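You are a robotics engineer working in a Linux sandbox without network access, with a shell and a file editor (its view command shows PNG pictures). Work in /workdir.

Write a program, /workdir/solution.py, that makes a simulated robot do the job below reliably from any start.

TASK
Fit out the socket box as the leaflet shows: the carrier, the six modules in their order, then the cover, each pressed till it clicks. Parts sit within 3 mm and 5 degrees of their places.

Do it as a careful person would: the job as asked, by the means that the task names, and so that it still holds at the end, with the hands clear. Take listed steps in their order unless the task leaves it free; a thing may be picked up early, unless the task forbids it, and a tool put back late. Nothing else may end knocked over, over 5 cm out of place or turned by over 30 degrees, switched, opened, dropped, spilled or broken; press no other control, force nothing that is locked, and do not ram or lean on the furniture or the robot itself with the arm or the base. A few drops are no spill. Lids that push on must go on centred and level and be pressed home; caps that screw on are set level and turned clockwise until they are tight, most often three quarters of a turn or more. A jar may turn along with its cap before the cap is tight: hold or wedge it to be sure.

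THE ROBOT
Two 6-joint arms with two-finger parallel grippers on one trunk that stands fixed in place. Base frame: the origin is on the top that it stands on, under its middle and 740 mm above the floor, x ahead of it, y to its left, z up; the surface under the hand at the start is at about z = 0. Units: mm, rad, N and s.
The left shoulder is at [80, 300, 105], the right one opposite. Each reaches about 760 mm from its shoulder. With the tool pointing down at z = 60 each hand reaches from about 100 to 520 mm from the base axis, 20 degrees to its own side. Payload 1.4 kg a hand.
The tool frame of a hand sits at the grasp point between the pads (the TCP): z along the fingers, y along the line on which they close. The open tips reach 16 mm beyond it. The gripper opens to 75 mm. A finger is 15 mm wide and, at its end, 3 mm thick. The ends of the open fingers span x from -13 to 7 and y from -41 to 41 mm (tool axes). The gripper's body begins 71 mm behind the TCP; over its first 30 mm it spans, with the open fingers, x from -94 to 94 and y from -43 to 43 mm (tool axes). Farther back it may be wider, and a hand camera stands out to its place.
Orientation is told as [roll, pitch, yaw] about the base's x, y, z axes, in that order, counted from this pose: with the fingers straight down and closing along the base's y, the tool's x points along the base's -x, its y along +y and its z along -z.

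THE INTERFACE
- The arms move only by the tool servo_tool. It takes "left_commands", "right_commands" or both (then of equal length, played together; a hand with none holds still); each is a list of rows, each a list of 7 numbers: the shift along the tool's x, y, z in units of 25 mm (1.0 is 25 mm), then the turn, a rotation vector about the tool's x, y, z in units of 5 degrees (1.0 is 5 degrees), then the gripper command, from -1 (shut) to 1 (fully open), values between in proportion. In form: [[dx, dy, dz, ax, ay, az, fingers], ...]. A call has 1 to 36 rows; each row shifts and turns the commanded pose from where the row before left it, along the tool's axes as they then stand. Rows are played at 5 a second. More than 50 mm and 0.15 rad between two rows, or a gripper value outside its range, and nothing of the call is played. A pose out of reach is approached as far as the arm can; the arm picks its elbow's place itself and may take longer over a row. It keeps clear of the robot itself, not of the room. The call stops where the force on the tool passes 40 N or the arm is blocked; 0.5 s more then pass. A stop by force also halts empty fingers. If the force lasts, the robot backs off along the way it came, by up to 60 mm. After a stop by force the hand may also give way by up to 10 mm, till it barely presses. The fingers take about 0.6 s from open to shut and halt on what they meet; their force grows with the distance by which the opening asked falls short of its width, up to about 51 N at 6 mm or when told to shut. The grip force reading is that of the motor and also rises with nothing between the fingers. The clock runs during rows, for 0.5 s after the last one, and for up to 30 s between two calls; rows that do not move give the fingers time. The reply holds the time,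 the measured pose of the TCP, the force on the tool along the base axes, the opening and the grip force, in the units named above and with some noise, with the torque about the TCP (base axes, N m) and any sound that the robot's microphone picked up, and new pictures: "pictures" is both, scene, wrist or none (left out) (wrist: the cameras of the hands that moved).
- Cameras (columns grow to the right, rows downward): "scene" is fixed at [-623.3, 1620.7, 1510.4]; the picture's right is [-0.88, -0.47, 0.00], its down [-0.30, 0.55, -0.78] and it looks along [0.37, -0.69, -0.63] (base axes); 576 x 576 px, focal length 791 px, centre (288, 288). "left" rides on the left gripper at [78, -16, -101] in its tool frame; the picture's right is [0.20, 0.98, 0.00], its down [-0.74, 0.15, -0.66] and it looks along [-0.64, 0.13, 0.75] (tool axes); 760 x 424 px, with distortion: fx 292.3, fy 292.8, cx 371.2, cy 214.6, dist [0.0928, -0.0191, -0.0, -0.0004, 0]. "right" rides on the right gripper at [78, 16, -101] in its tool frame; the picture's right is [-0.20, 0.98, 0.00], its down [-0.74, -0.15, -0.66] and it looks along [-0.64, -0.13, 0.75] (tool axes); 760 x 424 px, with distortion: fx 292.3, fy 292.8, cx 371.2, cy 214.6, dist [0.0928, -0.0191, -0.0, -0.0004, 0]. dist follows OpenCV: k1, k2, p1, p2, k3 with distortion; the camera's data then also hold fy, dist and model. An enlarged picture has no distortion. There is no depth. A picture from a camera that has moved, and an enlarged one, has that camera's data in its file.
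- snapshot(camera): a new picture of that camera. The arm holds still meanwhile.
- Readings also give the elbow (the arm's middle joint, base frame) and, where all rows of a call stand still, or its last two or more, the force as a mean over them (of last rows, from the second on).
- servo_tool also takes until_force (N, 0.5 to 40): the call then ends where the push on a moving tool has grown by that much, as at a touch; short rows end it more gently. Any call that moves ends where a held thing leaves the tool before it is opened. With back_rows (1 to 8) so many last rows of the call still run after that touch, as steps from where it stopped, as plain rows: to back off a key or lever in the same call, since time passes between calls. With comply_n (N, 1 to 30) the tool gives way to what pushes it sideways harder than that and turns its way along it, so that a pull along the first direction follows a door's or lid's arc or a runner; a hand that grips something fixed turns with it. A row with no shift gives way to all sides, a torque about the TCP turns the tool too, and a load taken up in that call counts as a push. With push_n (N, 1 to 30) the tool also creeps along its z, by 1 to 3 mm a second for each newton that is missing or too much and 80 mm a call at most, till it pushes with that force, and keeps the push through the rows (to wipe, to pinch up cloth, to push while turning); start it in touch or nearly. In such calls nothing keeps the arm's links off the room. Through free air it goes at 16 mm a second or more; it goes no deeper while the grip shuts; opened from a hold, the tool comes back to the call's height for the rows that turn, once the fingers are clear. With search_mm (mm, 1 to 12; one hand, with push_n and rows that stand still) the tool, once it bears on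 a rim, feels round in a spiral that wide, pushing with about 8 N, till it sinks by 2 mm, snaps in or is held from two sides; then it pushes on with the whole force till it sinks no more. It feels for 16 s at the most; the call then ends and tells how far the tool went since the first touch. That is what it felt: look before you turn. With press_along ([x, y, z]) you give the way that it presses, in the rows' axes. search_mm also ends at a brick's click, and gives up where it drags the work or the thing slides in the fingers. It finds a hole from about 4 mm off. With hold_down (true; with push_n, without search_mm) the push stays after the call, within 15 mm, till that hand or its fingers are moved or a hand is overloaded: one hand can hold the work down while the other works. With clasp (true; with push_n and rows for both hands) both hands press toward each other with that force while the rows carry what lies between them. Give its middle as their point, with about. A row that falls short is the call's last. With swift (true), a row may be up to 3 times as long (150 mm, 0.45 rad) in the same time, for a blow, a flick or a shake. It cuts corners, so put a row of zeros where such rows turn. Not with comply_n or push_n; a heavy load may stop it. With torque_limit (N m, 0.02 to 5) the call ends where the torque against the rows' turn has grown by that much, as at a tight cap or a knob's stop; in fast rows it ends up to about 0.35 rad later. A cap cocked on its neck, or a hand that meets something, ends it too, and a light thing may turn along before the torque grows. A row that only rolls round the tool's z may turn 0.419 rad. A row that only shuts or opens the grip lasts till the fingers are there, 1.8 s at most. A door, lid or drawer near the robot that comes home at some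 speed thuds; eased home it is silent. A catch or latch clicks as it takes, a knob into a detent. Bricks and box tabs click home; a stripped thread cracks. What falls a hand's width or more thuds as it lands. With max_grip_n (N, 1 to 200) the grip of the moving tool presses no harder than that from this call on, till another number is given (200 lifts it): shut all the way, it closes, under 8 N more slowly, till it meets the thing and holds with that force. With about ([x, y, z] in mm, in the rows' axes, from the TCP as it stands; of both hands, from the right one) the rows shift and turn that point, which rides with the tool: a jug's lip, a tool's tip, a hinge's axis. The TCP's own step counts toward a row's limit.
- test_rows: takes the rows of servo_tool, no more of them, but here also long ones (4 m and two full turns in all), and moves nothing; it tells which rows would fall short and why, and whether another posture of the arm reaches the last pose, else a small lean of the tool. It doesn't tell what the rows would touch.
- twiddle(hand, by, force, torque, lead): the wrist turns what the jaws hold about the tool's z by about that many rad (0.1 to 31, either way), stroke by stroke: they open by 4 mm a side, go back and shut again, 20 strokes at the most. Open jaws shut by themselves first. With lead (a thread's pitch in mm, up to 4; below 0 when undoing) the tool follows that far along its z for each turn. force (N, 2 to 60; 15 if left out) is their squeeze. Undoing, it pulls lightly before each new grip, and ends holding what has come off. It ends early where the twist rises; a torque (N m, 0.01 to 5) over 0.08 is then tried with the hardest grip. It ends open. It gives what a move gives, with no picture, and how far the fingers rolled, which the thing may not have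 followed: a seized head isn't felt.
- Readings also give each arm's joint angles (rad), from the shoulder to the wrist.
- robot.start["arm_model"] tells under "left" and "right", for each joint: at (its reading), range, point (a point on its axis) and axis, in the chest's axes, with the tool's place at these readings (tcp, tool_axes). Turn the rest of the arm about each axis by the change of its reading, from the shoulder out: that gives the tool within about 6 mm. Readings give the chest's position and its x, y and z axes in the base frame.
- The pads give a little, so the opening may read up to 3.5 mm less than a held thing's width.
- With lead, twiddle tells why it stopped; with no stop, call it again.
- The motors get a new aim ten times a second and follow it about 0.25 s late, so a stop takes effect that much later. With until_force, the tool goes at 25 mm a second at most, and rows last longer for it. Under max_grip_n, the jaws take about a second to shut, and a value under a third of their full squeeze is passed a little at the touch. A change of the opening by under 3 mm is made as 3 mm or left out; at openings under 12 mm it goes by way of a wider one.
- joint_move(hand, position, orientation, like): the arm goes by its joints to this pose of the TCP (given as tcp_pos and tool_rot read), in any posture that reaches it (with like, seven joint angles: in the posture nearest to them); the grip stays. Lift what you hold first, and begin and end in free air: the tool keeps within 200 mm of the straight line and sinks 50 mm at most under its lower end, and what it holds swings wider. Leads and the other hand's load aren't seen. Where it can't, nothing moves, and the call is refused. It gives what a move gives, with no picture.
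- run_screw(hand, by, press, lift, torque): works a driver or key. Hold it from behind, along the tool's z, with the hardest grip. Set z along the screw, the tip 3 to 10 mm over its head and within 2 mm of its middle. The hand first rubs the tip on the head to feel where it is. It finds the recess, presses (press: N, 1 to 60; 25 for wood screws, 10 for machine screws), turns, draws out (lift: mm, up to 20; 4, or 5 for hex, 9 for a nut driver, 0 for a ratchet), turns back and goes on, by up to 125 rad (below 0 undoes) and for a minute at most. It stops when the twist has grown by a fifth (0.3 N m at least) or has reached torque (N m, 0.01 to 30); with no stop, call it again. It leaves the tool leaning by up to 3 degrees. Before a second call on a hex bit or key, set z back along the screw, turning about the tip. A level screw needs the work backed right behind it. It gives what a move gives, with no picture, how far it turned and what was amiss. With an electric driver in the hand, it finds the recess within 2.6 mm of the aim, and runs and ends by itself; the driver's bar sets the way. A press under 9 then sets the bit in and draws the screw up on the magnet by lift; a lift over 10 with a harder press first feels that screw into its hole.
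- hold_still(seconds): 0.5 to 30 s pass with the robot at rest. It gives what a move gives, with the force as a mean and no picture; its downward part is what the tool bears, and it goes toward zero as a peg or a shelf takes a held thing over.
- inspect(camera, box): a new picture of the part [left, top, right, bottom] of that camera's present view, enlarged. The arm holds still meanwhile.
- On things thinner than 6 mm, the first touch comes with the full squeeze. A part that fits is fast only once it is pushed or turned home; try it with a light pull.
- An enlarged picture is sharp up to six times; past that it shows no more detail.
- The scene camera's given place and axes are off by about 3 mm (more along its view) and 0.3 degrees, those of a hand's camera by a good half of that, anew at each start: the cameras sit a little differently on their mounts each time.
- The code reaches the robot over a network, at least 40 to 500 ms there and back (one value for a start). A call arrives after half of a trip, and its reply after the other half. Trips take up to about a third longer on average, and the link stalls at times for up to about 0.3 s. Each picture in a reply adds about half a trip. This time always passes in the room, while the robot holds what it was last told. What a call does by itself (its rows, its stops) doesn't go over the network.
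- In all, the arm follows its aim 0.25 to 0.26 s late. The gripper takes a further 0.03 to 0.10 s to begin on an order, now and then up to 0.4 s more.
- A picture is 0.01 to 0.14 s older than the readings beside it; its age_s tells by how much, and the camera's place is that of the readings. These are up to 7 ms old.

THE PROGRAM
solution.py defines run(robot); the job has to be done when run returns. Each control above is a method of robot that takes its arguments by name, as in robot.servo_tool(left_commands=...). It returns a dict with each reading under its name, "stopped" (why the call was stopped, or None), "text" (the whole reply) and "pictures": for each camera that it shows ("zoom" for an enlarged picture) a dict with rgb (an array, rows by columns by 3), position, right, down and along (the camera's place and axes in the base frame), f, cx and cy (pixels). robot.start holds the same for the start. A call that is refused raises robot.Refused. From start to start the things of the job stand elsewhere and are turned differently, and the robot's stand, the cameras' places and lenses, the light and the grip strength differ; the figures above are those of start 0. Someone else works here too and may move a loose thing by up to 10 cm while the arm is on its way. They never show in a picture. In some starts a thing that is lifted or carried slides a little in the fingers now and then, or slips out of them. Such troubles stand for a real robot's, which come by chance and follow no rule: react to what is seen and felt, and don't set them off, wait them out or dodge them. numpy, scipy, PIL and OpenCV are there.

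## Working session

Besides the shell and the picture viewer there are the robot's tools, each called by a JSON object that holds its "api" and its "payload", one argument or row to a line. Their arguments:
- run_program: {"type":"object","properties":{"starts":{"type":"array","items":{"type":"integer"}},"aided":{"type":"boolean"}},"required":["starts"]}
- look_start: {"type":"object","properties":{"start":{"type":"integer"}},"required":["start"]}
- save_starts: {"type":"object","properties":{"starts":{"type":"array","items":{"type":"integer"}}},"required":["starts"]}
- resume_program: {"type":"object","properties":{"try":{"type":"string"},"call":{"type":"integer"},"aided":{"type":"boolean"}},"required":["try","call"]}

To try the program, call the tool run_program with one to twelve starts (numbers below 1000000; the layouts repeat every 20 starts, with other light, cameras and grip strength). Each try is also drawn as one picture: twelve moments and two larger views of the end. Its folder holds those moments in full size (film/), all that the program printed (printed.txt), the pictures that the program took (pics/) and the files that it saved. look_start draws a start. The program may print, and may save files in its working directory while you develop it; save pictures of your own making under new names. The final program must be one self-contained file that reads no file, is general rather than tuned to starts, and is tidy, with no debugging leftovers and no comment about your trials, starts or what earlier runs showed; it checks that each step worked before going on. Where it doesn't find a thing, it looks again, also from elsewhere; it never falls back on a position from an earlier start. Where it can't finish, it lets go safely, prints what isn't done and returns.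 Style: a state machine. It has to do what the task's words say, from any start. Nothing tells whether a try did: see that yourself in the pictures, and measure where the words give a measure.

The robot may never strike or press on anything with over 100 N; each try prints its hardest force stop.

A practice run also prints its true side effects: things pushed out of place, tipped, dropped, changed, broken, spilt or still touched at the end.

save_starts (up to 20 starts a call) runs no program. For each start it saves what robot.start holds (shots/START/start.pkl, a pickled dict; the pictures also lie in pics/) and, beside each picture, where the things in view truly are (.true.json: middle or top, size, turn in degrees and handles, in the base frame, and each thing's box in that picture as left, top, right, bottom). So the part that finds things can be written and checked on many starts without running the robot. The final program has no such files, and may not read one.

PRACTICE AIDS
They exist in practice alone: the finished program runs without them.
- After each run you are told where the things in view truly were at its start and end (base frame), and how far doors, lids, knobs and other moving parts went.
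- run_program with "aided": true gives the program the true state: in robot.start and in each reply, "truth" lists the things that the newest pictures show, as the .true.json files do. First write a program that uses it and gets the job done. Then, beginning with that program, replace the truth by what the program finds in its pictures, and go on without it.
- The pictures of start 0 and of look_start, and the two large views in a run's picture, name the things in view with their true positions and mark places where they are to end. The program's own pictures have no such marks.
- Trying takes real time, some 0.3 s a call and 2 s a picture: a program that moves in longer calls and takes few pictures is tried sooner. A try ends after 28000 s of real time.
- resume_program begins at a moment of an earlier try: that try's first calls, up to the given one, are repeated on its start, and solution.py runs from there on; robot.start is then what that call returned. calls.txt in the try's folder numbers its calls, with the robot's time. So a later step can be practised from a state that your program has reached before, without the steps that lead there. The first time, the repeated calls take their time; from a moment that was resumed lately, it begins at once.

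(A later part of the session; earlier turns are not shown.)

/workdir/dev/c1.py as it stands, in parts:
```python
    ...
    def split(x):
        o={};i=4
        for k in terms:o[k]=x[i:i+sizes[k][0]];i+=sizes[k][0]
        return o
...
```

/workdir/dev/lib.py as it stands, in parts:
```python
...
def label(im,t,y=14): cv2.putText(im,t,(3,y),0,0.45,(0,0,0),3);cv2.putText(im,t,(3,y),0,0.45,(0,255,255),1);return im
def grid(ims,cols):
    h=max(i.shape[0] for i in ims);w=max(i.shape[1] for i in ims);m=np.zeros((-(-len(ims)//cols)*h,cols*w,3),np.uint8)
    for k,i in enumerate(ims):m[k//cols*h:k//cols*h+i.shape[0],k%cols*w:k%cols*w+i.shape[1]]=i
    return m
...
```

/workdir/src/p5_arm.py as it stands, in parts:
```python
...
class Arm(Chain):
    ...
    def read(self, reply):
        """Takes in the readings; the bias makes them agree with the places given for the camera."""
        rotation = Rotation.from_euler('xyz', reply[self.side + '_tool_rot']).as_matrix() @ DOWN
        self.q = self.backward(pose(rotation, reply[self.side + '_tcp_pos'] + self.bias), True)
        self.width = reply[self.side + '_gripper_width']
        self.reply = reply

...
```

View /workdir/pics/a.png

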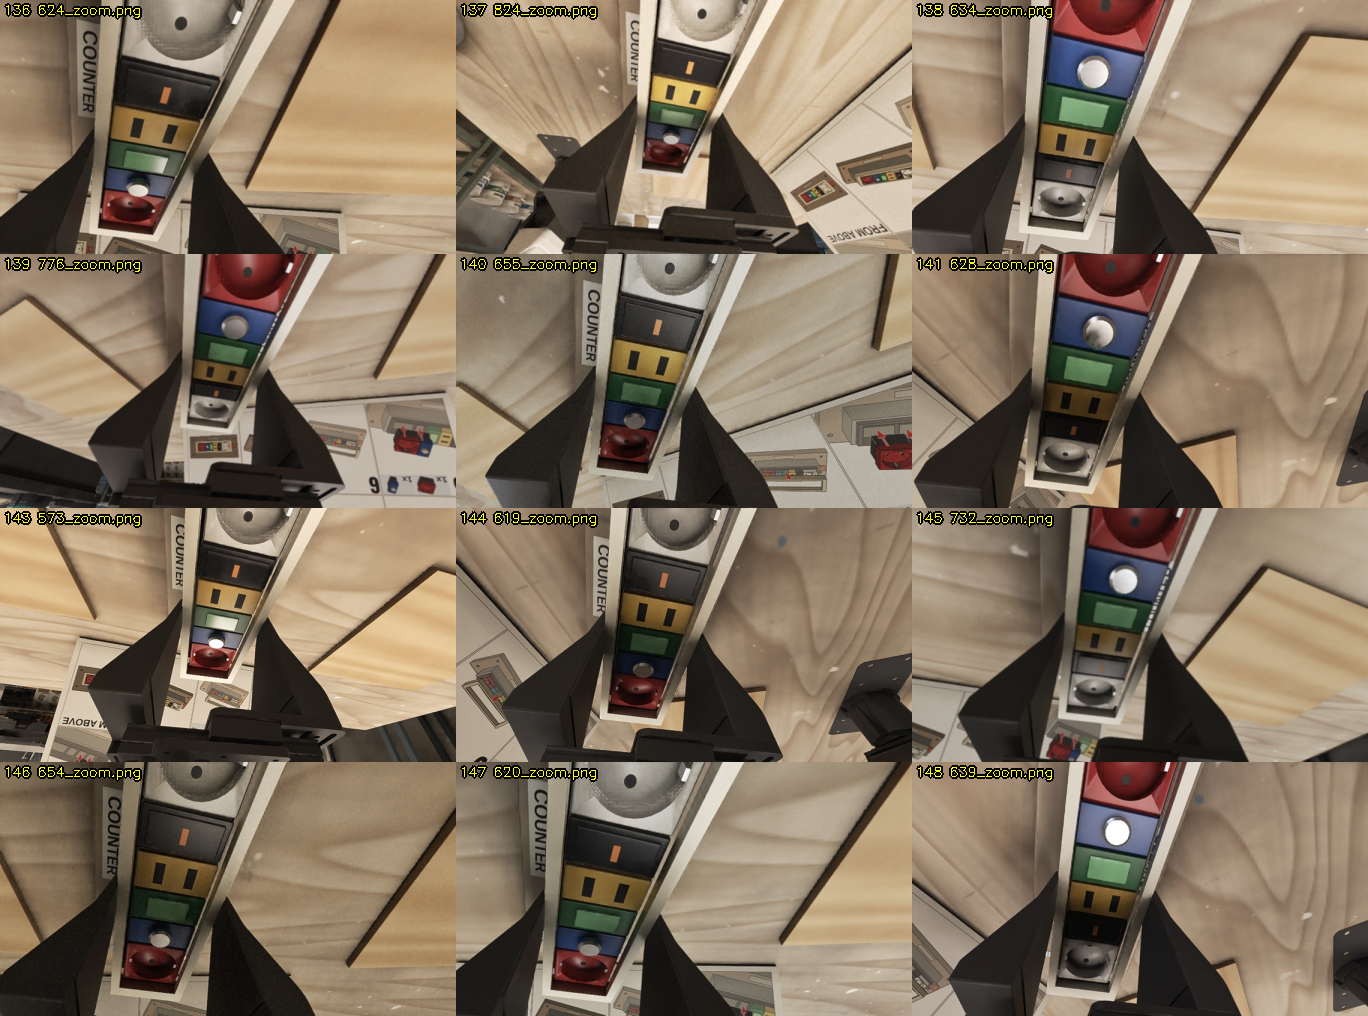

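{"api": "run_program", "payload": {
  "starts": [149,150,151,152,153,154,155,162,160,157,159,166]
}}

```text
start 149: the program ran to its end; ended at 1067 s after 646 calls; force stops 0; side effects: none; picture: runs/045_start149/film.png
truly, at the start (base frame, mm): socket box middle [293.0, 83.0, 29.0], turned -93.0 degrees; carrier frame middle [161.0, 301.0, 13.0], turned -91.0 degrees; white power socket middle [365.0, -318.0, 28.0], turned 166.0 degrees; black rocker module middle [271.0, -116.0, 20.0], turned 102.0 degrees; yellow charger module middle [380.0, -192.0, 20.0], turned 37.0 degrees; green pilot light middle [269.0, -213.0, 20.0], turned 85.0 degrees; blue dimmer module middle [180.0, -108.0, 17.0], turned 177.0 degrees; red power socket middle [190.0, -186.0, 28.0], turned 178.0 degrees; cover frame middle [394.0, 423.0, 18.0], turned -23.0 degrees; socket module board middle [286.0, -212.0, 5.0], turned -93.0 degrees; socket cover board middle [275.0, 377.0, 5.0], turned -92.0 degrees; socket strip leaflet middle [525.0, 77.0, 133.0], turned -92.0 degrees
truly, at the end (base frame, mm): socket box middle [293.0, 83.0, 29.0], turned -93.0 degrees; carrier frame middle [293.0, 83.0, 59.0], turned -93.0 degrees; white power socket middle [297.0, 153.0, 61.0], turned -93.0 degrees; black rocker module middle [296.0, 118.0, 62.0], turned -93.0 degrees; yellow charger module middle [294.0, 94.0, 61.0], turned -93.0 degrees; green pilot light middle [293.0, 71.0, 62.0], turned -93.0 degrees; blue dimmer module middle [292.0, 47.0, 64.0], turned -93.0 degrees; red power socket middle [290.0, 13.0, 61.0], turned -93.0 degrees; cover frame middle [293.0, 83.0, 68.0], turned -93.0 degrees; socket cover board middle [275.0, 377.0, 5.0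], turned -92.0 degrees; socket module board middle [286.0, -212.0, 5.0], turned -93.0 degrees
Setback in lower: the carrier did not go in.
All parts are fitted.

start 150: the program ran to its end; ended at 900 s after 531 calls; force stops 0; side effects: none; picture: runs/045_start150/film.png
truly, at the start (base frame, mm): socket box middle [304.0, -31.0, 29.0], turned -8.0 degrees; carrier frame middle [228.0, 200.0, 16.0], turned -177.0 degrees; white power socket middle [226.0, -247.0, 28.0], turned -75.0 degrees; black rocker module middle [312.0, -377.0, 20.0], turned -143.0 degrees; yellow charger module middle [268.0, -436.0, 20.0], turned -13.0 degrees; green pilot light middle [436.0, -337.0, 17.0], turned 2.0 degrees; blue dimmer module middle [346.0, -287.0, 20.0], turned 78.0 degrees; red power socket middle [213.0, -333.0, 25.0], turned -78.0 degrees; cover frame middle [344.0, 401.0, 19.0], turned -98.0 degrees; socket cover board middle [321.0, 309.0, 5.0], turned -83.0 degrees; socket module board middle [326.0, -321.0, 5.0], turned -85.0 degrees; socket strip leaflet middle [564.0, -80.0, 133.0], turned -90.0 degrees
truly, at the end (base frame, mm): socket box middle [304.0, -31.0, 29.0], turned -8.0 degrees; carrier frame middle [304.0, -31.0, 59.0], turned 171.0 degrees; white power socket middle [234.0, -21.0, 61.0], turned -8.0 degrees; black rocker module middle [269.0, -26.0, 62.0], turned 171.0 degrees; yellow charger module middle [292.0, -30.0, 61.0], turned 172.0 degrees; green pilot light middle [315.0, -33.0, 62.0], turned 172.0 degrees; blue dimmer module middle [338.0, -37.0, 64.0], turned 172.0 degrees; red power socket middle [373.0, -42.0, 61.0], turned -8.0 degrees; cover frame middle [304.0, -31.0, 68.0], turned 172.0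 degrees; socket module board middle [326.0, -321.0, 5.0], turned -85.0 degrees; socket cover board middle [321.0, 309.0, 5.0], turned -83.0 degrees
All parts are fitted.

start 151: the program ran to its end; ended at 1145 s after 642 calls; force stops 0; side effects: none; picture: runs/045_start151/film.png
truly, at the start (base frame, mm): socket box middle [283.0, 165.0, 29.0], turned -172.0 degrees; carrier frame middle [279.0, 538.0, 16.0], turned -85.0 degrees; white power socket middle [329.0, -166.0, 28.0], turned -4.0 degrees; black rocker module middle [238.0, 41.0, 20.0], turned 89.0 degrees; yellow charger module middle [229.0, -154.0, 20.0], turned -55.0 degrees; green pilot light middle [260.0, -6.0, 20.0], turned 93.0 degrees; blue dimmer module middle [397.0, -130.0, 20.0], turned -10.0 degrees; red power socket middle [417.0, -15.0, 28.0], turned -33.0 degrees; cover frame middle [398.0, 602.0, 17.0], turned -81.0 degrees; socket strip leaflet middle [576.0, 210.0, 133.0], turned -87.0 degrees; socket cover board middle [318.0, 502.0, 5.0], turned -80.0 degrees; socket module board middle [323.0, -70.0, 5.0], turned -95.0 degrees
truly, at the end (base frame, mm): socket box middle [283.0, 165.0, 29.0], turned -172.0 degrees; carrier frame middle [283.0, 165.0, 59.0], turned -172.0 degrees; white power socket middle [352.0, 175.0, 61.0], turned 7.0 degrees; black rocker module middle [317.0, 170.0, 63.0], turned -172.0 degrees; yellow charger module middle [294.0, 167.0, 61.0], turned -172.0 degrees; green pilot light middle [271.0, 164.0, 62.0], turned -172.0 degrees; blue dimmer module middle [248.0, 161.0, 65.0], turned -172.0 degrees; red power socket middle [213.0, 156.0, 61.0], turned 8.0 degrees; cover frame middle [283.0, 165.0, 68.0],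 turned -172.0 degrees; socket cover board middle [318.0, 502.0, 5.0], turned -80.0 degrees
Setback in pick: stopped in row 6 (right hand): the held thing left the tool; the commanded pose is now the measured one.
All parts are fitted.

start 152: the program ran to its end; ended at 1164 s after 600 calls; force stops 0; side effects: none; picture: runs/045_start152/film.png
truly, at the start (base frame, mm): socket box middle [294.0, 161.0, 29.0], turned -175.0 degrees; carrier frame middle [219.0, 474.0, 14.0], turned 97.0 degrees; white power socket middle [449.0, -149.0, 25.0], turned -177.0 degrees; black rocker module middle [328.0, 32.0, 20.0], turned -120.0 degrees; yellow charger module middle [267.0, -188.0, 18.0], turned -82.0 degrees; green pilot light middle [426.0, -26.0, 20.0], turned -129.0 degrees; blue dimmer module middle [259.0, -122.0, 20.0], turned -118.0 degrees; red power socket middle [288.0, -68.0, 28.0], turned -92.0 degrees; cover frame middle [391.0, 621.0, 19.0], turned -43.0 degrees; socket strip leaflet middle [571.0, 262.0, 133.0], turned -88.0 degrees; socket module board middle [338.0, -73.0, 5.0], turned -92.0 degrees; socket cover board middle [321.0, 543.0, 5.0], turned -86.0 degrees
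truly, at the end (base frame, mm): socket box middle [294.0, 161.0, 29.0], turned -175.0 degrees; carrier frame middle [294.0, 161.0, 59.0], turned 5.0 degrees; white power socket middle [364.0, 167.0, 61.0], turned 4.0 degrees; black rocker module middle [329.0, 164.0, 62.0], turned -175.0 degrees; yellow charger module middle [306.0, 162.0, 61.0], turned -175.0 degrees; green pilot light middle [282.0, 160.0, 63.0], turned -175.0 degrees; blue dimmer module middle [259.0, 158.0, 64.0], turned -175.0 degrees; red power socket middle [224.0, 155.0, 61.0], turned 5.0 degrees; cover frame middle [294.0, 161.0, 68.0], turned -175.0 degrees; socket cover board middle [321.0, 543.0, 5.0], turned -86.0 degrees
Setback in lower: the black rocker did not go in.
All parts are fitted.

start 153: the program ran to its end; ended at 887 s after 518 calls; force stops 0; side effects: none; picture: runs/045_start153/film.png
truly, at the start (base frame, mm): socket box middle [257.0, 17.0, 29.0], turned -143.0 degrees; carrier frame middle [286.0, 380.0, 16.0], turned -103.0 degrees; white power socket middle [406.0, -174.0, 28.0], turned 47.0 degrees; black rocker module middle [248.0, -217.0, 20.0], turned -145.0 degrees; yellow charger module middle [376.0, -333.0, 20.0], turned 142.0 degrees; green pilot light middle [383.0, -250.0, 20.0], turned 39.0 degrees; blue dimmer module middle [452.0, -250.0, 16.0], turned 2.0 degrees; red power socket middle [279.0, -290.0, 28.0], turned 73.0 degrees; cover frame middle [416.0, 378.0, 19.0], turned -77.0 degrees; socket module board middle [336.0, -270.0, 5.0], turned -88.0 degrees; socket cover board middle [315.0, 319.0, 5.0], turned -93.0 degrees; socket strip leaflet middle [578.0, 11.0, 133.0], turned -88.0 degrees
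truly, at the end (base frame, mm): socket box middle [257.0, 16.0, 29.0], turned -143.0 degrees; carrier frame middle [257.0, 16.0, 59.0], turned -143.0 degrees; white power socket middle [313.0, 59.0, 61.0], turned 37.0 degrees; black rocker module middle [285.0, 38.0, 62.0], turned -143.0 degrees; yellow charger module middle [266.0, 24.0, 61.0], turned -143.0 degrees; green pilot light middle [247.0, 10.0, 62.0], turned -142.0 degrees; blue dimmer module middle [228.0, -5.0, 65.0], turned -143.0 degrees; red power socket middle [201.0, -26.0, 61.0], turned 37.0 degrees; cover frame middle [257.0, 16.0, 68.0], turned 37.0 degrees; socket cover board middle [315.0, 319.0, 5.0], turned -93.0 degrees; socket module board middle [336.0, -270.0, 5.0], turned -88.0 degrees
All parts are fitted.

start 154: the program ran to its end; ended at 996 s after 583 calls; force stops 0; side effects: none; picture: runs/045_start154/film.png
truly, at the start (base frame, mm): socket box middle [211.0, 62.0, 29.0], turned -34.0 degrees; carrier frame middle [209.0, 408.0, 16.0], turned -88.0 degrees; white power socket middle [300.0, -309.0, 28.0], turned -106.0 degrees; black rocker module middle [274.0, -142.0, 20.0], turned 13.0 degrees; yellow charger module middle [216.0, -342.0, 18.0], turned -88.0 degrees; green pilot light middle [381.0, -182.0, 20.0], turned -23.0 degrees; blue dimmer module middle [383.0, -257.0, 20.0], turned -69.0 degrees; red power socket middle [211.0, -218.0, 28.0], turned -129.0 degrees; cover frame middle [366.0, 434.0, 19.0], turned -20.0 degrees; socket module board middle [284.0, -226.0, 5.0], turned -88.0 degrees; socket cover board middle [264.0, 381.0, 5.0], turned -85.0 degrees; socket strip leaflet middle [527.0, 72.0, 133.0], turned -88.0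 degrees
truly, at the end (base frame, mm): socket box middle [211.0, 62.0, 29.0], turned -34.0 degrees; carrier frame middle [211.0, 62.0, 59.0], turned 146.0 degrees; white power socket middle [154.0, 102.0, 61.0], turned 146.0 degrees; black rocker module middle [182.0, 82.0, 62.0], turned -35.0 degrees; yellow charger module middle [202.0, 69.0, 61.0], turned -34.0 degrees; green pilot light middle [221.0, 56.0, 62.0], turned 146.0 degrees; blue dimmer module middle [241.0, 43.0, 64.0], turned 146.0 degrees; red power socket middle [269.0, 23.0, 61.0], turned 146.0 degrees; cover frame middle [211.0, 62.0, 68.0], turned -34.0 degrees; socket cover board middle [264.0, 381.0, 5.0], turned -85.0 degrees; socket module board middle [284.0, -226.0, 5.0], turned -88.0 degrees
Setback in pick: the white socket is not as it was.
All parts are fitted.

start 155: the program ran to its end; ended at 1183 s after 642 calls; force stops 0; side effects: none; picture: runs/045_start155/film.png
truly, at the start (base frame, mm): socket box middle [227.0, 11.0, 29.0], turned 176.0 degrees; carrier frame middle [183.0, 283.0, 16.0], turned 86.0 degrees; white power socket middle [318.0, -376.0, 28.0], turned 34.0 degrees; black rocker module middle [238.0, -180.0, 20.0], turned -89.0 degrees; yellow charger module middle [263.0, -272.0, 20.0], turned -45.0 degrees; green pilot light middle [322.0, -163.0, 18.0], turned 103.0 degrees; blue dimmer module middle [384.0, -268.0, 18.0], turned -14.0 degrees; red power socket middle [197.0, -298.0, 28.0], turned -171.0 degrees; cover frame middle [389.0, 345.0, 18.0], turned 171.0 degrees; socket cover board middle [273.0, 293.0, 5.0], turned -88.0 degrees; socket module board middle [278.0, -280.0, 5.0], turned -91.0 degrees; socket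 strip leaflet middle [527.0, -1.0, 133.0], turned -91.0 degrees
truly, at the end (base frame, mm): socket box middle [227.0, 11.0, 29.0], turned 176.0 degrees; carrier frame middle [227.0, 11.0, 59.0], turned -4.0 degrees; white power socket middle [296.0, 5.0, 61.0], turned -5.0 degrees; black rocker module middle [262.0, 8.0, 62.0], turned 176.0 degrees; yellow charger module middle [238.0, 10.0, 61.0], turned 176.0 degrees; green pilot light middle [215.0, 12.0, 62.0], turned -5.0 degrees; blue dimmer module middle [191.0, 13.0, 64.0], turned -4.0 degrees; red power socket middle [157.0, 16.0, 61.0], turned -5.0 degrees; cover frame middle [227.0, 11.0, 68.0], turned 176.0 degrees; socket cover board middle [273.0, 293.0, 5.0], turned -88.0 degrees; socket module board middle [278.0, -280.0, 5.0], turned -91.0 degrees
All parts are fitted.

start 162: the program ran to its end; ended at 1059 s after 575 calls; force stops 0; side effects: none; picture: runs/045_start162/film.png
truly, at the start (base frame, mm): socket box middle [279.0, 11.0, 29.0], turned 176.0 degrees; carrier frame middle [225.0, 257.0, 16.0], turned 7.0 degrees; white power socket middle [387.0, -310.0, 28.0], turned 7.0 degrees; black rocker module middle [222.0, -180.0, 18.0], turned 165.0 degrees; yellow charger module middle [243.0, -358.0, 20.0], turned 164.0 degrees; green pilot light middle [316.0, -182.0, 20.0], turned -116.0 degrees; blue dimmer module middle [442.0, -196.0, 17.0], turned 0.0 degrees; red power socket middle [259.0, -279.0, 28.0], turned 61.0 degrees; cover frame middle [406.0, 422.0, 19.0], turned 54.0 degrees; socket module board middle [330.0, -270.0, 5.0], turned -90.0 degrees; socket cover board middle [325.0, 340.0, 5.0], turned -89.0 degrees; socket strip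 leaflet middle [570.0, 20.0, 133.0], turned -90.0 degrees
truly, at the end (base frame, mm): socket box middle [279.0, 11.0, 29.0], turned 176.0 degrees; carrier frame middle [279.0, 11.0, 59.0], turned -3.0 degrees; white power socket middle [349.0, 7.0, 61.0], turned -4.0 degrees; black rocker module middle [314.0, 9.0, 62.0], turned 177.0 degrees; yellow charger module middle [291.0, 11.0, 61.0], turned -4.0 degrees; green pilot light middle [267.0, 12.0, 62.0], turned 177.0 degrees; blue dimmer module middle [244.0, 14.0, 64.0], turned -4.0 degrees; red power socket middle [209.0, 16.0, 61.0], turned 176.0 degrees; cover frame middle [279.0, 11.0, 68.0], turned -4.0 degrees; socket cover board middle [325.0, 340.0, 5.0], turned -89.0 degrees; socket module board middle [330.0, -270.0, 5.0], turned -90.0 degrees
All parts are fitted.

start 160: the program ran to its end; ended at 1137 s after 639 calls; force stops 0; side effects: ss red is still touched; picture: runs/045_start160/film.png
truly, at the start (base frame, mm): socket box middle [244.0, 71.0, 29.0], turned -44.0 degrees; carrier frame middle [175.0, 425.0, 16.0], turned -20.0 degrees; white power socket middle [302.0, -226.0, 28.0], turned 18.0 degrees; black rocker module middle [367.0, -287.0, 20.0], turned -16.0 degrees; yellow charger module middle [267.0, -337.0, 20.0], turned -159.0 degrees; green pilot light middle [383.0, -189.0, 20.0], turned 91.0 degrees; blue dimmer module middle [173.0, -153.0, 17.0], turned -180.0 degrees; red power socket middle [173.0, -259.0, 25.0], turned -178.0 degrees; cover frame middle [324.0, 377.0, 19.0], turned -94.0 degrees; socket module board middle [286.0, -246.0, 5.0], turned -90.0 degrees; socket cover board middle [272.0, 381.0, 5.0], turned -94.0 degrees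; socket strip leaflet middle [518.0, 85.0, 133.0], turned -91.0 degrees
truly, at the end (base frame, mm): socket box middle [244.0, 71.0, 29.0], turned -44.0 degrees; carrier frame middle [244.0, 71.0, 59.0], turned -44.0 degrees; red power socket middle [141.0, 470.0, 177.0], turned 154.0 degrees; cover frame middle [324.0, 377.0, 19.0], turned -94.0 degrees; socket cover board middle [272.0, 381.0, 5.0], turned -94.0 degrees; socket module board middle [286.0, -246.0, 5.0], turned -90.0 degrees
Setback in lower: the red socket did not go in.
Setback in steer: a pose is out of reach.
Setback in set_down: stopped in row 19 (left hand): the held thing left the tool; the commanded pose is now the measured one.
Setback in carry: there is no place for the red socket.
Setback in carry: there is no place for the red socket.
Setback in carry: there is no place for the red socket.
Setback in carry: there is no place for the red socket.
Setback in carry: there is no place for the red socket.
Setback in carry: there is no place for the red socket.
Setback in carry: there is no place for the red socket.
Setback in carry: there is no place for the red socket.
Setback in carry: there is no place for the red socket.
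Setback in carry: there is no place for the red socket.
Setback in carry: there is no place for the red socket.
Setback in carry: there is no place for the red socket.
Setback in carry: there is no place for the red socket.
Setback in carry: there is no place for the red socket.
Setback in carry: there is no place for the red socket.
Setback in carry: there is no place for the red socket.
Setback in carry: there is no place for the red socket.
Setback in carry: there is no place for the red socket.
Setback in carry: there is no place for the red socket.
Setback in carry: there is no place for the red socket.
Setback in carry: there is no place for the red socket.
Setback in carry: there is no place for the red socket.
Setback in carry: there is no place for the red socket.
The left arm could not clear away: a pose is out of reach.
Not fitted: red socket, cover.

start 157: the program ran to its end; ended at 1439 s after 577 calls; force stops 0; side effects: none; picture: runs/045_start157/film.png
truly, at the start (base frame, mm): socket box middle [262.0, -22.0, 29.0], turned -95.0 degrees; carrier frame middle [326.0, 217.0, 16.0], turned 169.0 degrees; white power socket middle [400.0, -391.0, 28.0], turned -139.0 degrees; black rocker module middle [226.0, -246.0, 19.0], turned -169.0 degrees; yellow charger module middle [311.0, -394.0, 20.0], turned -111.0 degrees; green pilot light middle [353.0, -218.0, 20.0], turned 9.0 degrees; blue dimmer module middle [425.0, -255.0, 20.0], turned 97.0 degrees; red power socket middle [212.0, -314.0, 24.0], turned 172.0 degrees; cover frame middle [423.0, 299.0, 19.0], turned 178.0 degrees; socket cover board middle [327.0, 309.0, 5.0], turned -95.0 degrees; socket module board middle [330.0, -320.0, 5.0], turned -90.0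 degrees; socket strip leaflet middle [570.0, -47.0, 133.0], turned -90.0 degrees
truly, at the end (base frame, mm): socket box middle [262.0, -22.0, 29.0], turned -95.0 degrees; carrier frame middle [355.0, -30.0, 7.0], turned 85.0 degrees; white power socket middle [400.0, -391.0, 28.0], turned -139.0 degrees; black rocker module middle [226.0, -246.0, 19.0], turned -169.0 degrees; yellow charger module middle [311.0, -394.0, 20.0], turned -111.0 degrees; green pilot light middle [353.0, -218.0, 20.0], turned 9.0 degrees; blue dimmer module middle [425.0, -255.0, 20.0], turned 97.0 degrees; red power socket middle [212.0, -314.0, 24.0], turned 172.0 degrees; cover frame middle [423.0, 299.0, 19.0], turned 178.0 degrees; socket module board middle [330.0, -320.0, 5.0], turned -90.0 degrees; socket cover board middle [327.0, 309.0, 5.0], turned -95.0 degrees
Setback in approach: stopped in row 7 (right hand): the held thing left the tool; the commanded pose is now the measured one.
Setback in choose: the carrier is out of reach.
Setback in choose: the carrier is out of reach.
Setback in choose: the carrier is out of reach.
Setback in choose: the carrier is out of reach.
Setback in choose: the carrier is out of reach.
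Setback in choose: the carrier is out of reach.
Setback in choose: the carrier is out of reach.
Setback in choose: the carrier is out of reach.
Setback in choose: the carrier is out of reach.
Setback in choose: the carrier is out of reach.
Setback in choose: the carrier is out of reach.
Setback in choose: the carrier is out of reach.
Setback in choose: the carrier is out of reach.
Setback in choose: the carrier is out of reach.
Setback in choose: the carrier is out of reach.
Setback in choose: the carrier is out of reach.
Setback in choose: the carrier is out of reach.
Setback in choose: the carrier is out of reach.
Setback in choose: the carrier is out of reach.
Setback in choose: the carrier is out of reach.
Setback in choose: the carrier is out of reach.
Setback in choose: the carrier is out of reach.
Setback in choose: the carrier is out of reach.
Setback in choose: the carrier is out of reach.
Setback in choose: the carrier is out of reach.
Not fitted: carrier, white socket, black rocker, yellow charger, green pilot light, blue dimmer, red socket, cover.

start 159: the program ran to its end; ended at 1245 s after 677 calls; force stops 0; side effects: none; picture: runs/045_start159/film.png
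truly, at the start (base frame, mm): socket box middle [289.0, 26.0, 29.0], turned 152.0 degrees; carrier frame middle [221.0, 397.0, 15.0], turned -83.0 degrees; white power socket middle [433.0, -320.0, 28.0], turned 109.0 degrees; black rocker module middle [228.0, -335.0, 17.0], turned -159.0 degrees; yellow charger module middle [298.0, -327.0, 20.0], turned -4.0 degrees; green pilot light middle [283.0, -199.0, 20.0], turned -63.0 degrees; blue dimmer module middle [207.0, -183.0, 16.0], turned -174.0 degrees; red power socket middle [363.0, -215.0, 28.0], turned -47.0 degrees; cover frame middle [438.0, 384.0, 19.0], turned -165.0 degrees; socket cover board middle [329.0, 322.0, 5.0], turned -92.0 degrees; socket module board middle [331.0, -266.0, 5.0], turned -84.0 degrees; socket strip leaflet middle [577.0, 86.0, 133.0], turned -93.0 degrees
truly, at the end (base frame, mm): socket box middle [294.0, 22.0, 29.0], turned 152.0 degrees; carrier frame middle [294.0, 22.0, 59.0], turned 152.0 degrees; white power socket middle [356.0, -11.0, 61.0], turned 152.0 degrees; black rocker module middle [325.0, 6.0, 63.0], turned 152.0 degrees; yellow charger module middle [304.0, 17.0, 61.0], turned 152.0 degrees; green pilot light middle [283.0, 28.0, 62.0], turned 152.0 degrees; blue dimmer module middle [263.0, 39.0, 65.0], turned 152.0 degrees; red power socket middle [232.0, 55.0, 61.0], turned -28.0 degrees; cover frame middle [294.0, 22.0, 68.0], turned 152.0 degrees; socket cover board middle [329.0, 322.0, 5.0], turned -92.0 degrees; socket module board middle [331.0, -266.0, 5.0], turned -84.0 degrees
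Setback in lower: the green pilot light did not go in.
All parts are fitted.

start 166: the program ran to its end; ended at 1088 s after 577 calls; force stops 0; side effects: none; picture: runs/045_start166/film.png
truly, at the start (base frame, mm): socket box middle [286.0, 192.0, 29.0], turned -10.0 degrees; carrier frame middle [239.0, 449.0, 16.0], turned 3.0 degrees; white power socket middle [380.0, -140.0, 28.0], turned -90.0 degrees; black rocker module middle [423.0, -66.0, 20.0], turned 99.0 degrees; yellow charger module middle [294.0, -187.0, 18.0], turned -105.0 degrees; green pilot light middle [359.0, -11.0, 20.0], turned -70.0 degrees; blue dimmer module middle [368.0, 51.0, 15.0], turned 90.0 degrees; red power socket middle [311.0, -75.0, 28.0], turned -69.0 degrees; cover frame middle [250.0, 609.0, 19.0], turned 112.0 degrees; socket strip leaflet middle [574.0, 159.0, 133.0], turned -87.0 degrees; socket module board middle [330.0, -70.0, 5.0], turned -90.0 degrees; socket cover board middle [325.0, 543.0, 5.0], turned -85.0 degrees
truly, at the end (base frame, mm): socket box middle [286.0, 192.0, 29.0], turned -10.0 degrees; carrier frame middle [286.0, 192.0, 59.0], turned -10.0 degrees; white power socket middle [217.0, 204.0, 61.0], turned -10.0 degrees; black rocker module middle [251.0, 198.0, 62.0], turned -10.0 degrees; yellow charger module middle [275.0, 194.0, 61.0], turned 170.0 degrees; green pilot light middle [298.0, 190.0, 62.0], turned 170.0 degrees; blue dimmer module middle [321.0, 186.0, 64.0], turned 170.0 degrees; red power socket middle [355.0, 180.0, 61.0], turned -10.0 degrees; cover frame middle [286.0, 192.0, 68.0], turned -10.0 degrees; socket cover board middle [325.0, 543.0, 5.0], turned -85.0 degrees
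All parts are fitted.
```

```bash
cd /workdir && cat > dev/tailpics.py <<'EOF'
exec(open('/workdir/dev/lib.py').read())
d='/workdir/runs/'+sys.argv[1]
fs=sorted(glob.glob(d+'/pics/*.png'),key=lambda f:int(os.path.basename(f).split('_')[0]))
a,b=int(sys.argv[2]),int(sys.argv[3])
fs=fs[a:b or None]
cv2.imwrite('/workdir/pics/a.png',grid([label(cv2.resize(cv2.imread(f),(380,212),interpolation=cv2.INTER_AREA),os.path.basename(f)) for f in fs],4))
EOF
python3 dev/tailpics.py 045_start160 -16 0; tail -62 runs/045_start160/calls.txt | tr '\n' ';'
```

```text
578 1000.6 s servo_tool;579 1001.4 s joint_move;580 1004.2 s servo_tool;581 1004.3 s snapshot;582 1007.2 s servo_tool;583 1007.3 s snapshot;584 1010.2 s servo_tool;585 1010.3 s snapshot;586 1013.0 s servo_tool;587 1013.1 s snapshot;588 1015.3 s servo_tool;589 1015.6 s snapshot;590 1018.2 s servo_tool;591 1018.4 s snapshot;592 1021.0 s servo_tool;593 1021.1 s snapshot;594 1023.8 s servo_tool;595 1023.9 s snapshot;596 1025.4 s servo_tool;597 1027.6 s servo_tool;598 1028.4 s joint_move;599 1030.2 s servo_tool;600 1030.3 s snapshot;601 1033.2 s servo_tool;602 1033.3 s snapshot;603 1036.2 s servo_tool;604 1036.3 s snapshot;605 1039.0 s servo_tool;606 1039.1 s snapshot;607 1041.4 s servo_tool;608 1041.5 s snapshot;609 1044.2 s servo_tool;610 1044.3 s snapshot;611 1046.9 s servo_tool;612 1047.0 s snapshot;613 1049.7 s servo_tool;614 1049.8 s snapshot;615 1054.4 s servo_tool;616 1055.2 s joint_move;617 1059.4 s servo_tool;618 1059.5 s inspect;619 1065.8 s servo_tool;620 1065.9 s inspect;621 1078.2 s servo_tool;622 1080.1 s servo_tool;623 1080.2 s inspect;624 1082.3 s servo_tool;625 1084.2 s servo_tool;626 1084.3 s inspect;627 1086.1 s servo_tool;628 1087.1 s servo_tool;629 1088.1 s servo_tool;630 1089.1 s servo_tool;631 1091.1 s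 servo_tool;632 1092.1 s servo_tool;633 1093.3 s servo_tool;634 1095.7 s servo_tool;635 1095.8 s inspect;636 1098.5 s servo_tool;637 1103.0 s servo_tool;638 1133.8 s joint_move;639 1137.4 s servo_tool;
```

View /workdir/pics/a.png

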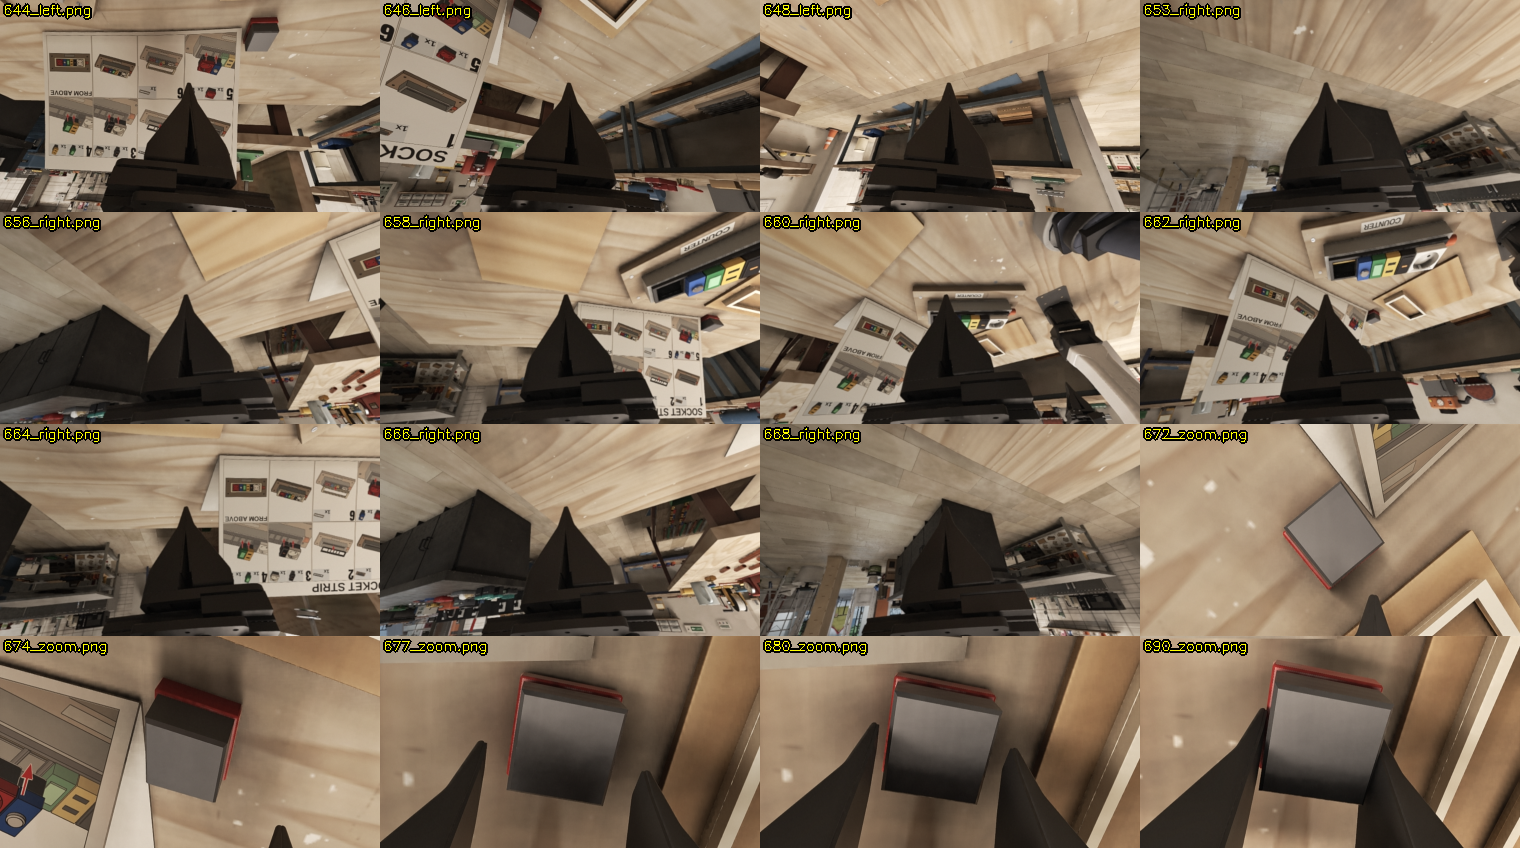

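```bash
cd /workdir && cat dev/x4.py; echo ------; cat dev/x7.py; echo ------; sed -n '46,200p' dev/hooks.py | cut -c1-260; echo; grep -n "self.note" src/*.py | cut -c1-150
```

```text
def run(robot):
    spy=Spy(robot);job=Job(spy);rng=np.random.default_rng(int(abs(robot.start['left_tcp_pos'][0])*1000+abs(robot.start['right_tcp_pos'][1])*7777));cur=['']
    todo={p.name:rng.choice(['pick','go','go','go','none','none','none','none']) for p in job.room.parts}
    skip={p.name:rng.choice([0,0,1]) for p in job.room.parts}
    base=spy.__getattr__('servo_tool')
    def servo_tool(**k):
        key=[x for x in k if x.endswith('_commands')][0];arm=job.arms[key[0]=='r'];rows=k[key]
        if arm.held and len(rows)>6 and todo[arm.held.name]=={'approach':'go','set_down':'go'}.get(cur[0],cur[0]):
            name=arm.held.name
            if skip[name] and cur[0]=='set_down':return base(**k)
            todo[name]='none';n=rng.integers(3,min(len(rows),20)+1)
            o=base(**{key:rows[:n]+[[0]*6+[min(1,2*(arm.width+12)/75-1)]]*3+[[0]*6+[-1]]*4});o['stopped']='DEV DROP '+name+f" from {np.round(o[arm.side+'_tcp_pos'])}"
            robot.snapshot(camera='scene');NC[0]+=1
            return o
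        return base(**k)
    spy.servo_tool=servo_tool
    def stop(job,state):cur[0]=state.__name__
    loop(job,job.survey,stop,300,22);job.finish();judge(job)
------
def run(robot):
    job,state=restore(Spy(robot),'/workdir/runs/037_start120/ck503.pkl')
    loop(job,state,lambda job,state:False,60,5);job.finish();judge(job)
------
        d=step_between(guess,P,part.shape.centre if tag!='box' else part.seat[:3,3]+26*EZ)*K6
        say(tag,part.name.split()[0],f'{m:.2f}',*[f'{x:.2f}' for x in w[5:]],d if tag!='study' else '',vs(part,P) if tag in('study','watch') else f'inhand {carry(inverse(arm.tool)@P,part.shape.centre)} {(inverse(arm.tool)@P)[1,:3]*57.3}' if tag=='hold' else ''
    elif tag=='sight':
        if not w[0]:say('BADSIGHT',w[1].view.arm.side,f'{w[1].edges:.2f} {w[1].seen:.2f}');keep(tag='box',n=NC[0],part='carrier',m=w[1].edges,P=w[1].pose,guess=room.box,views=[packview(w[1].view)],fitted=[0]*8,truth=dict(TR))
    elif tag=='survey':keep(tag=tag,views=[packview(v) for v in w[0]],truth=dict(TR),parts=[p.pose for p in room.parts],box=room.box,leaflet=room.leaflet,cal=[a.calibration for a in job.arms]);report(job)
    elif tag=='choice':g=job.plan.grasps.poses[job.choice];say('CHOICE',job.part.name,arm.side,f'cost {w[0]:.1f} lean {np.arccos(-g[2,2])/DEG:.0f} tool tilt {np.arccos(-(job.part.pose@g)[2,2])/DEG:.0f} seat',job.plan.seating[job.arms.index(arm),job.choice] if 
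    elif tag in('over','lowered','pushed'):say(tag,*w,off() if arm.held else '','F',arm.reply[arm.side+'_wrist_force'],'w',arm.width)
    elif tag=='verify':say(tag,w[0]*K6,*w[1:])
    else:say(tag,*w)
Job.note=_note
_fp=Job.find_parts
def _find_parts(job,views):
    if job.first_views:keep(tag='search',n=NC[0],views=[packview(v) for v in views],truth=dict(TR),parts=[p.pose for p in job.room.parts],fitted=[p.fitted for p in job.room.parts],box=job.room.box)
    _fp(job,views)
Job.find_parts=_find_parts
def dump():_pk.dump(LOG,open('log.pkl','wb'))
def checkpoint(job,name):
    r=job.robot;job.robot=None;fv=job.first_views;job.first_views=1
    for a in job.arms:a.robot=None;a.reply={k:v for k,v in a.reply.items() if k!='pictures'};a.lens.image=None
    _pk.dump((job,name,NC[0],TR,r.start['pictures']['scene']),open(f'ck{NC[0]}.pkl','wb'));job.robot=r;job.first_views=fv
    for a in job.arms:a.robot=r
def restore(robot,path):
    job,name,NC[0],tr,scene=_pk.load(open(path,'rb'));TR.update(tr);job.robot=robot
    robot.start=dict(robot.start,pictures={'scene':scene})
    for a in job.arms:a.robot=robot
    return job,getattr(job,name)
def tr(job,part=None):
    job.robot.snapshot(camera=job.arm.side);t=TR[(part or job.part).name.split()[0]];b=TR['box']
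    d=turns(2,-b['yaw']*DEG)@(np.array(t['centre'])-b['centre']);say('  TRUE',d[:2],t['foot_top_z'],'tilt',t['tilt'],'yaw',(t['yaw']-b['yaw']+90)%180-90,'box',b['centre'],b['yaw'])
def judge(job):
    for cam in('scene',):job.robot.snapshot(camera=cam)
    if 'box' not in TR:return
    b=TR['box'];out=[]
    for p in job.room.parts:
        t=TR[p.name.split()[0]];d=turns(2,-b['yaw']*DEG)@(np.array(t['centre'])-b['centre'])-p.seat[:3,3]
        dz=t['foot_top_z'][0]-(52 if p.name=='carrier' else 58 if p.frame else 42);yaw=(t['yaw']-b['yaw']+90)%180-90
        if length(d[:2])>2.2 or abs(dz)>1.1 or abs(yaw)>2 or t['tilt']>2:out.append(f'{p.name} {d[:2]} {dz} yaw {yaw} tilt {t["tilt"]}')
    print('JUDGE',out or 'ok',''.join(str(int(p.fitted)) for p in job.room.parts),'states',CNT)
CNT={}
def loop(job,state,stop,n=80,fails=4):
    try:
        for k in range(n):
            say('==',state.__name__,job.part.name if job.part and state.__name__ in('verify','press') else '')
            if state.__name__ in('survey','search','set_down','approach','tap','pick'):CNT[state.__name__]=CNT.get(state.__name__,0)+1
            if job.first_views:checkpoint(job,state.__name__)
            try:state=state()
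            except Interrupted as e:
                say('INTERRUPTED',e);print(NC[0],state.__name__,str(e)[:90]);fails-=1;state=job.recover if fails>0 else None
            if state is None or stop(job,state) or job.searches>=MOST_SEARCHES:break
    finally:dump()
import sys as _sy,types as _ty
_m=_sy.modules['sol']=_ty.ModuleType('sol')
for _k,_v in list(globals().items()):
    if isinstance(_v,type) and _v.__module__=='<run_path>':_v.__module__='sol';setattr(_m,_k,_v)

src/p8_job.py:119:            self.note('sight', good, fit)
src/p8_job.py:148:        self.note('study', part, merit, placed, views, guess)
src/p8_job.py:194:        self.note('watch', part, fit.merit, fit.pose, [view], part.pose)
src/p8_job.py:211:        self.note('hold', part, fit.merit, fit.pose, [view], steady.pose, steady.merit)
src/p8_job.py:230:        self.note('box', self.part or room.parts[0], fit.edges, fit.pose, [view], room.box)
src/p8_job.py:261:        self.note('survey', views)
src/p8_job.py:315:        self.note('choice', costs.min())
src/p8_job.py:364:        self.note('down', miss)
src/p8_job.py:368:        self.note('grip', arm.width, width)
src/p8_job.py:394:            self.note('carry', seating, cost)
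src/p8_job.py:466:            self.note('over', np.abs(miss).max(0))
src/p8_job.py:480:        self.note('lowered', arm.clicked)
src/p8_job.py:484:                self.note('pushed', 'eased', along, arm.clicked)
src/p8_job.py:505:                    self.note('pushed', force, arm.clicked)
src/p8_job.py:514:        self.note('lowered', self.arm.clicked)
src/p8_job.py:529:            self.note('verify', miss)
```

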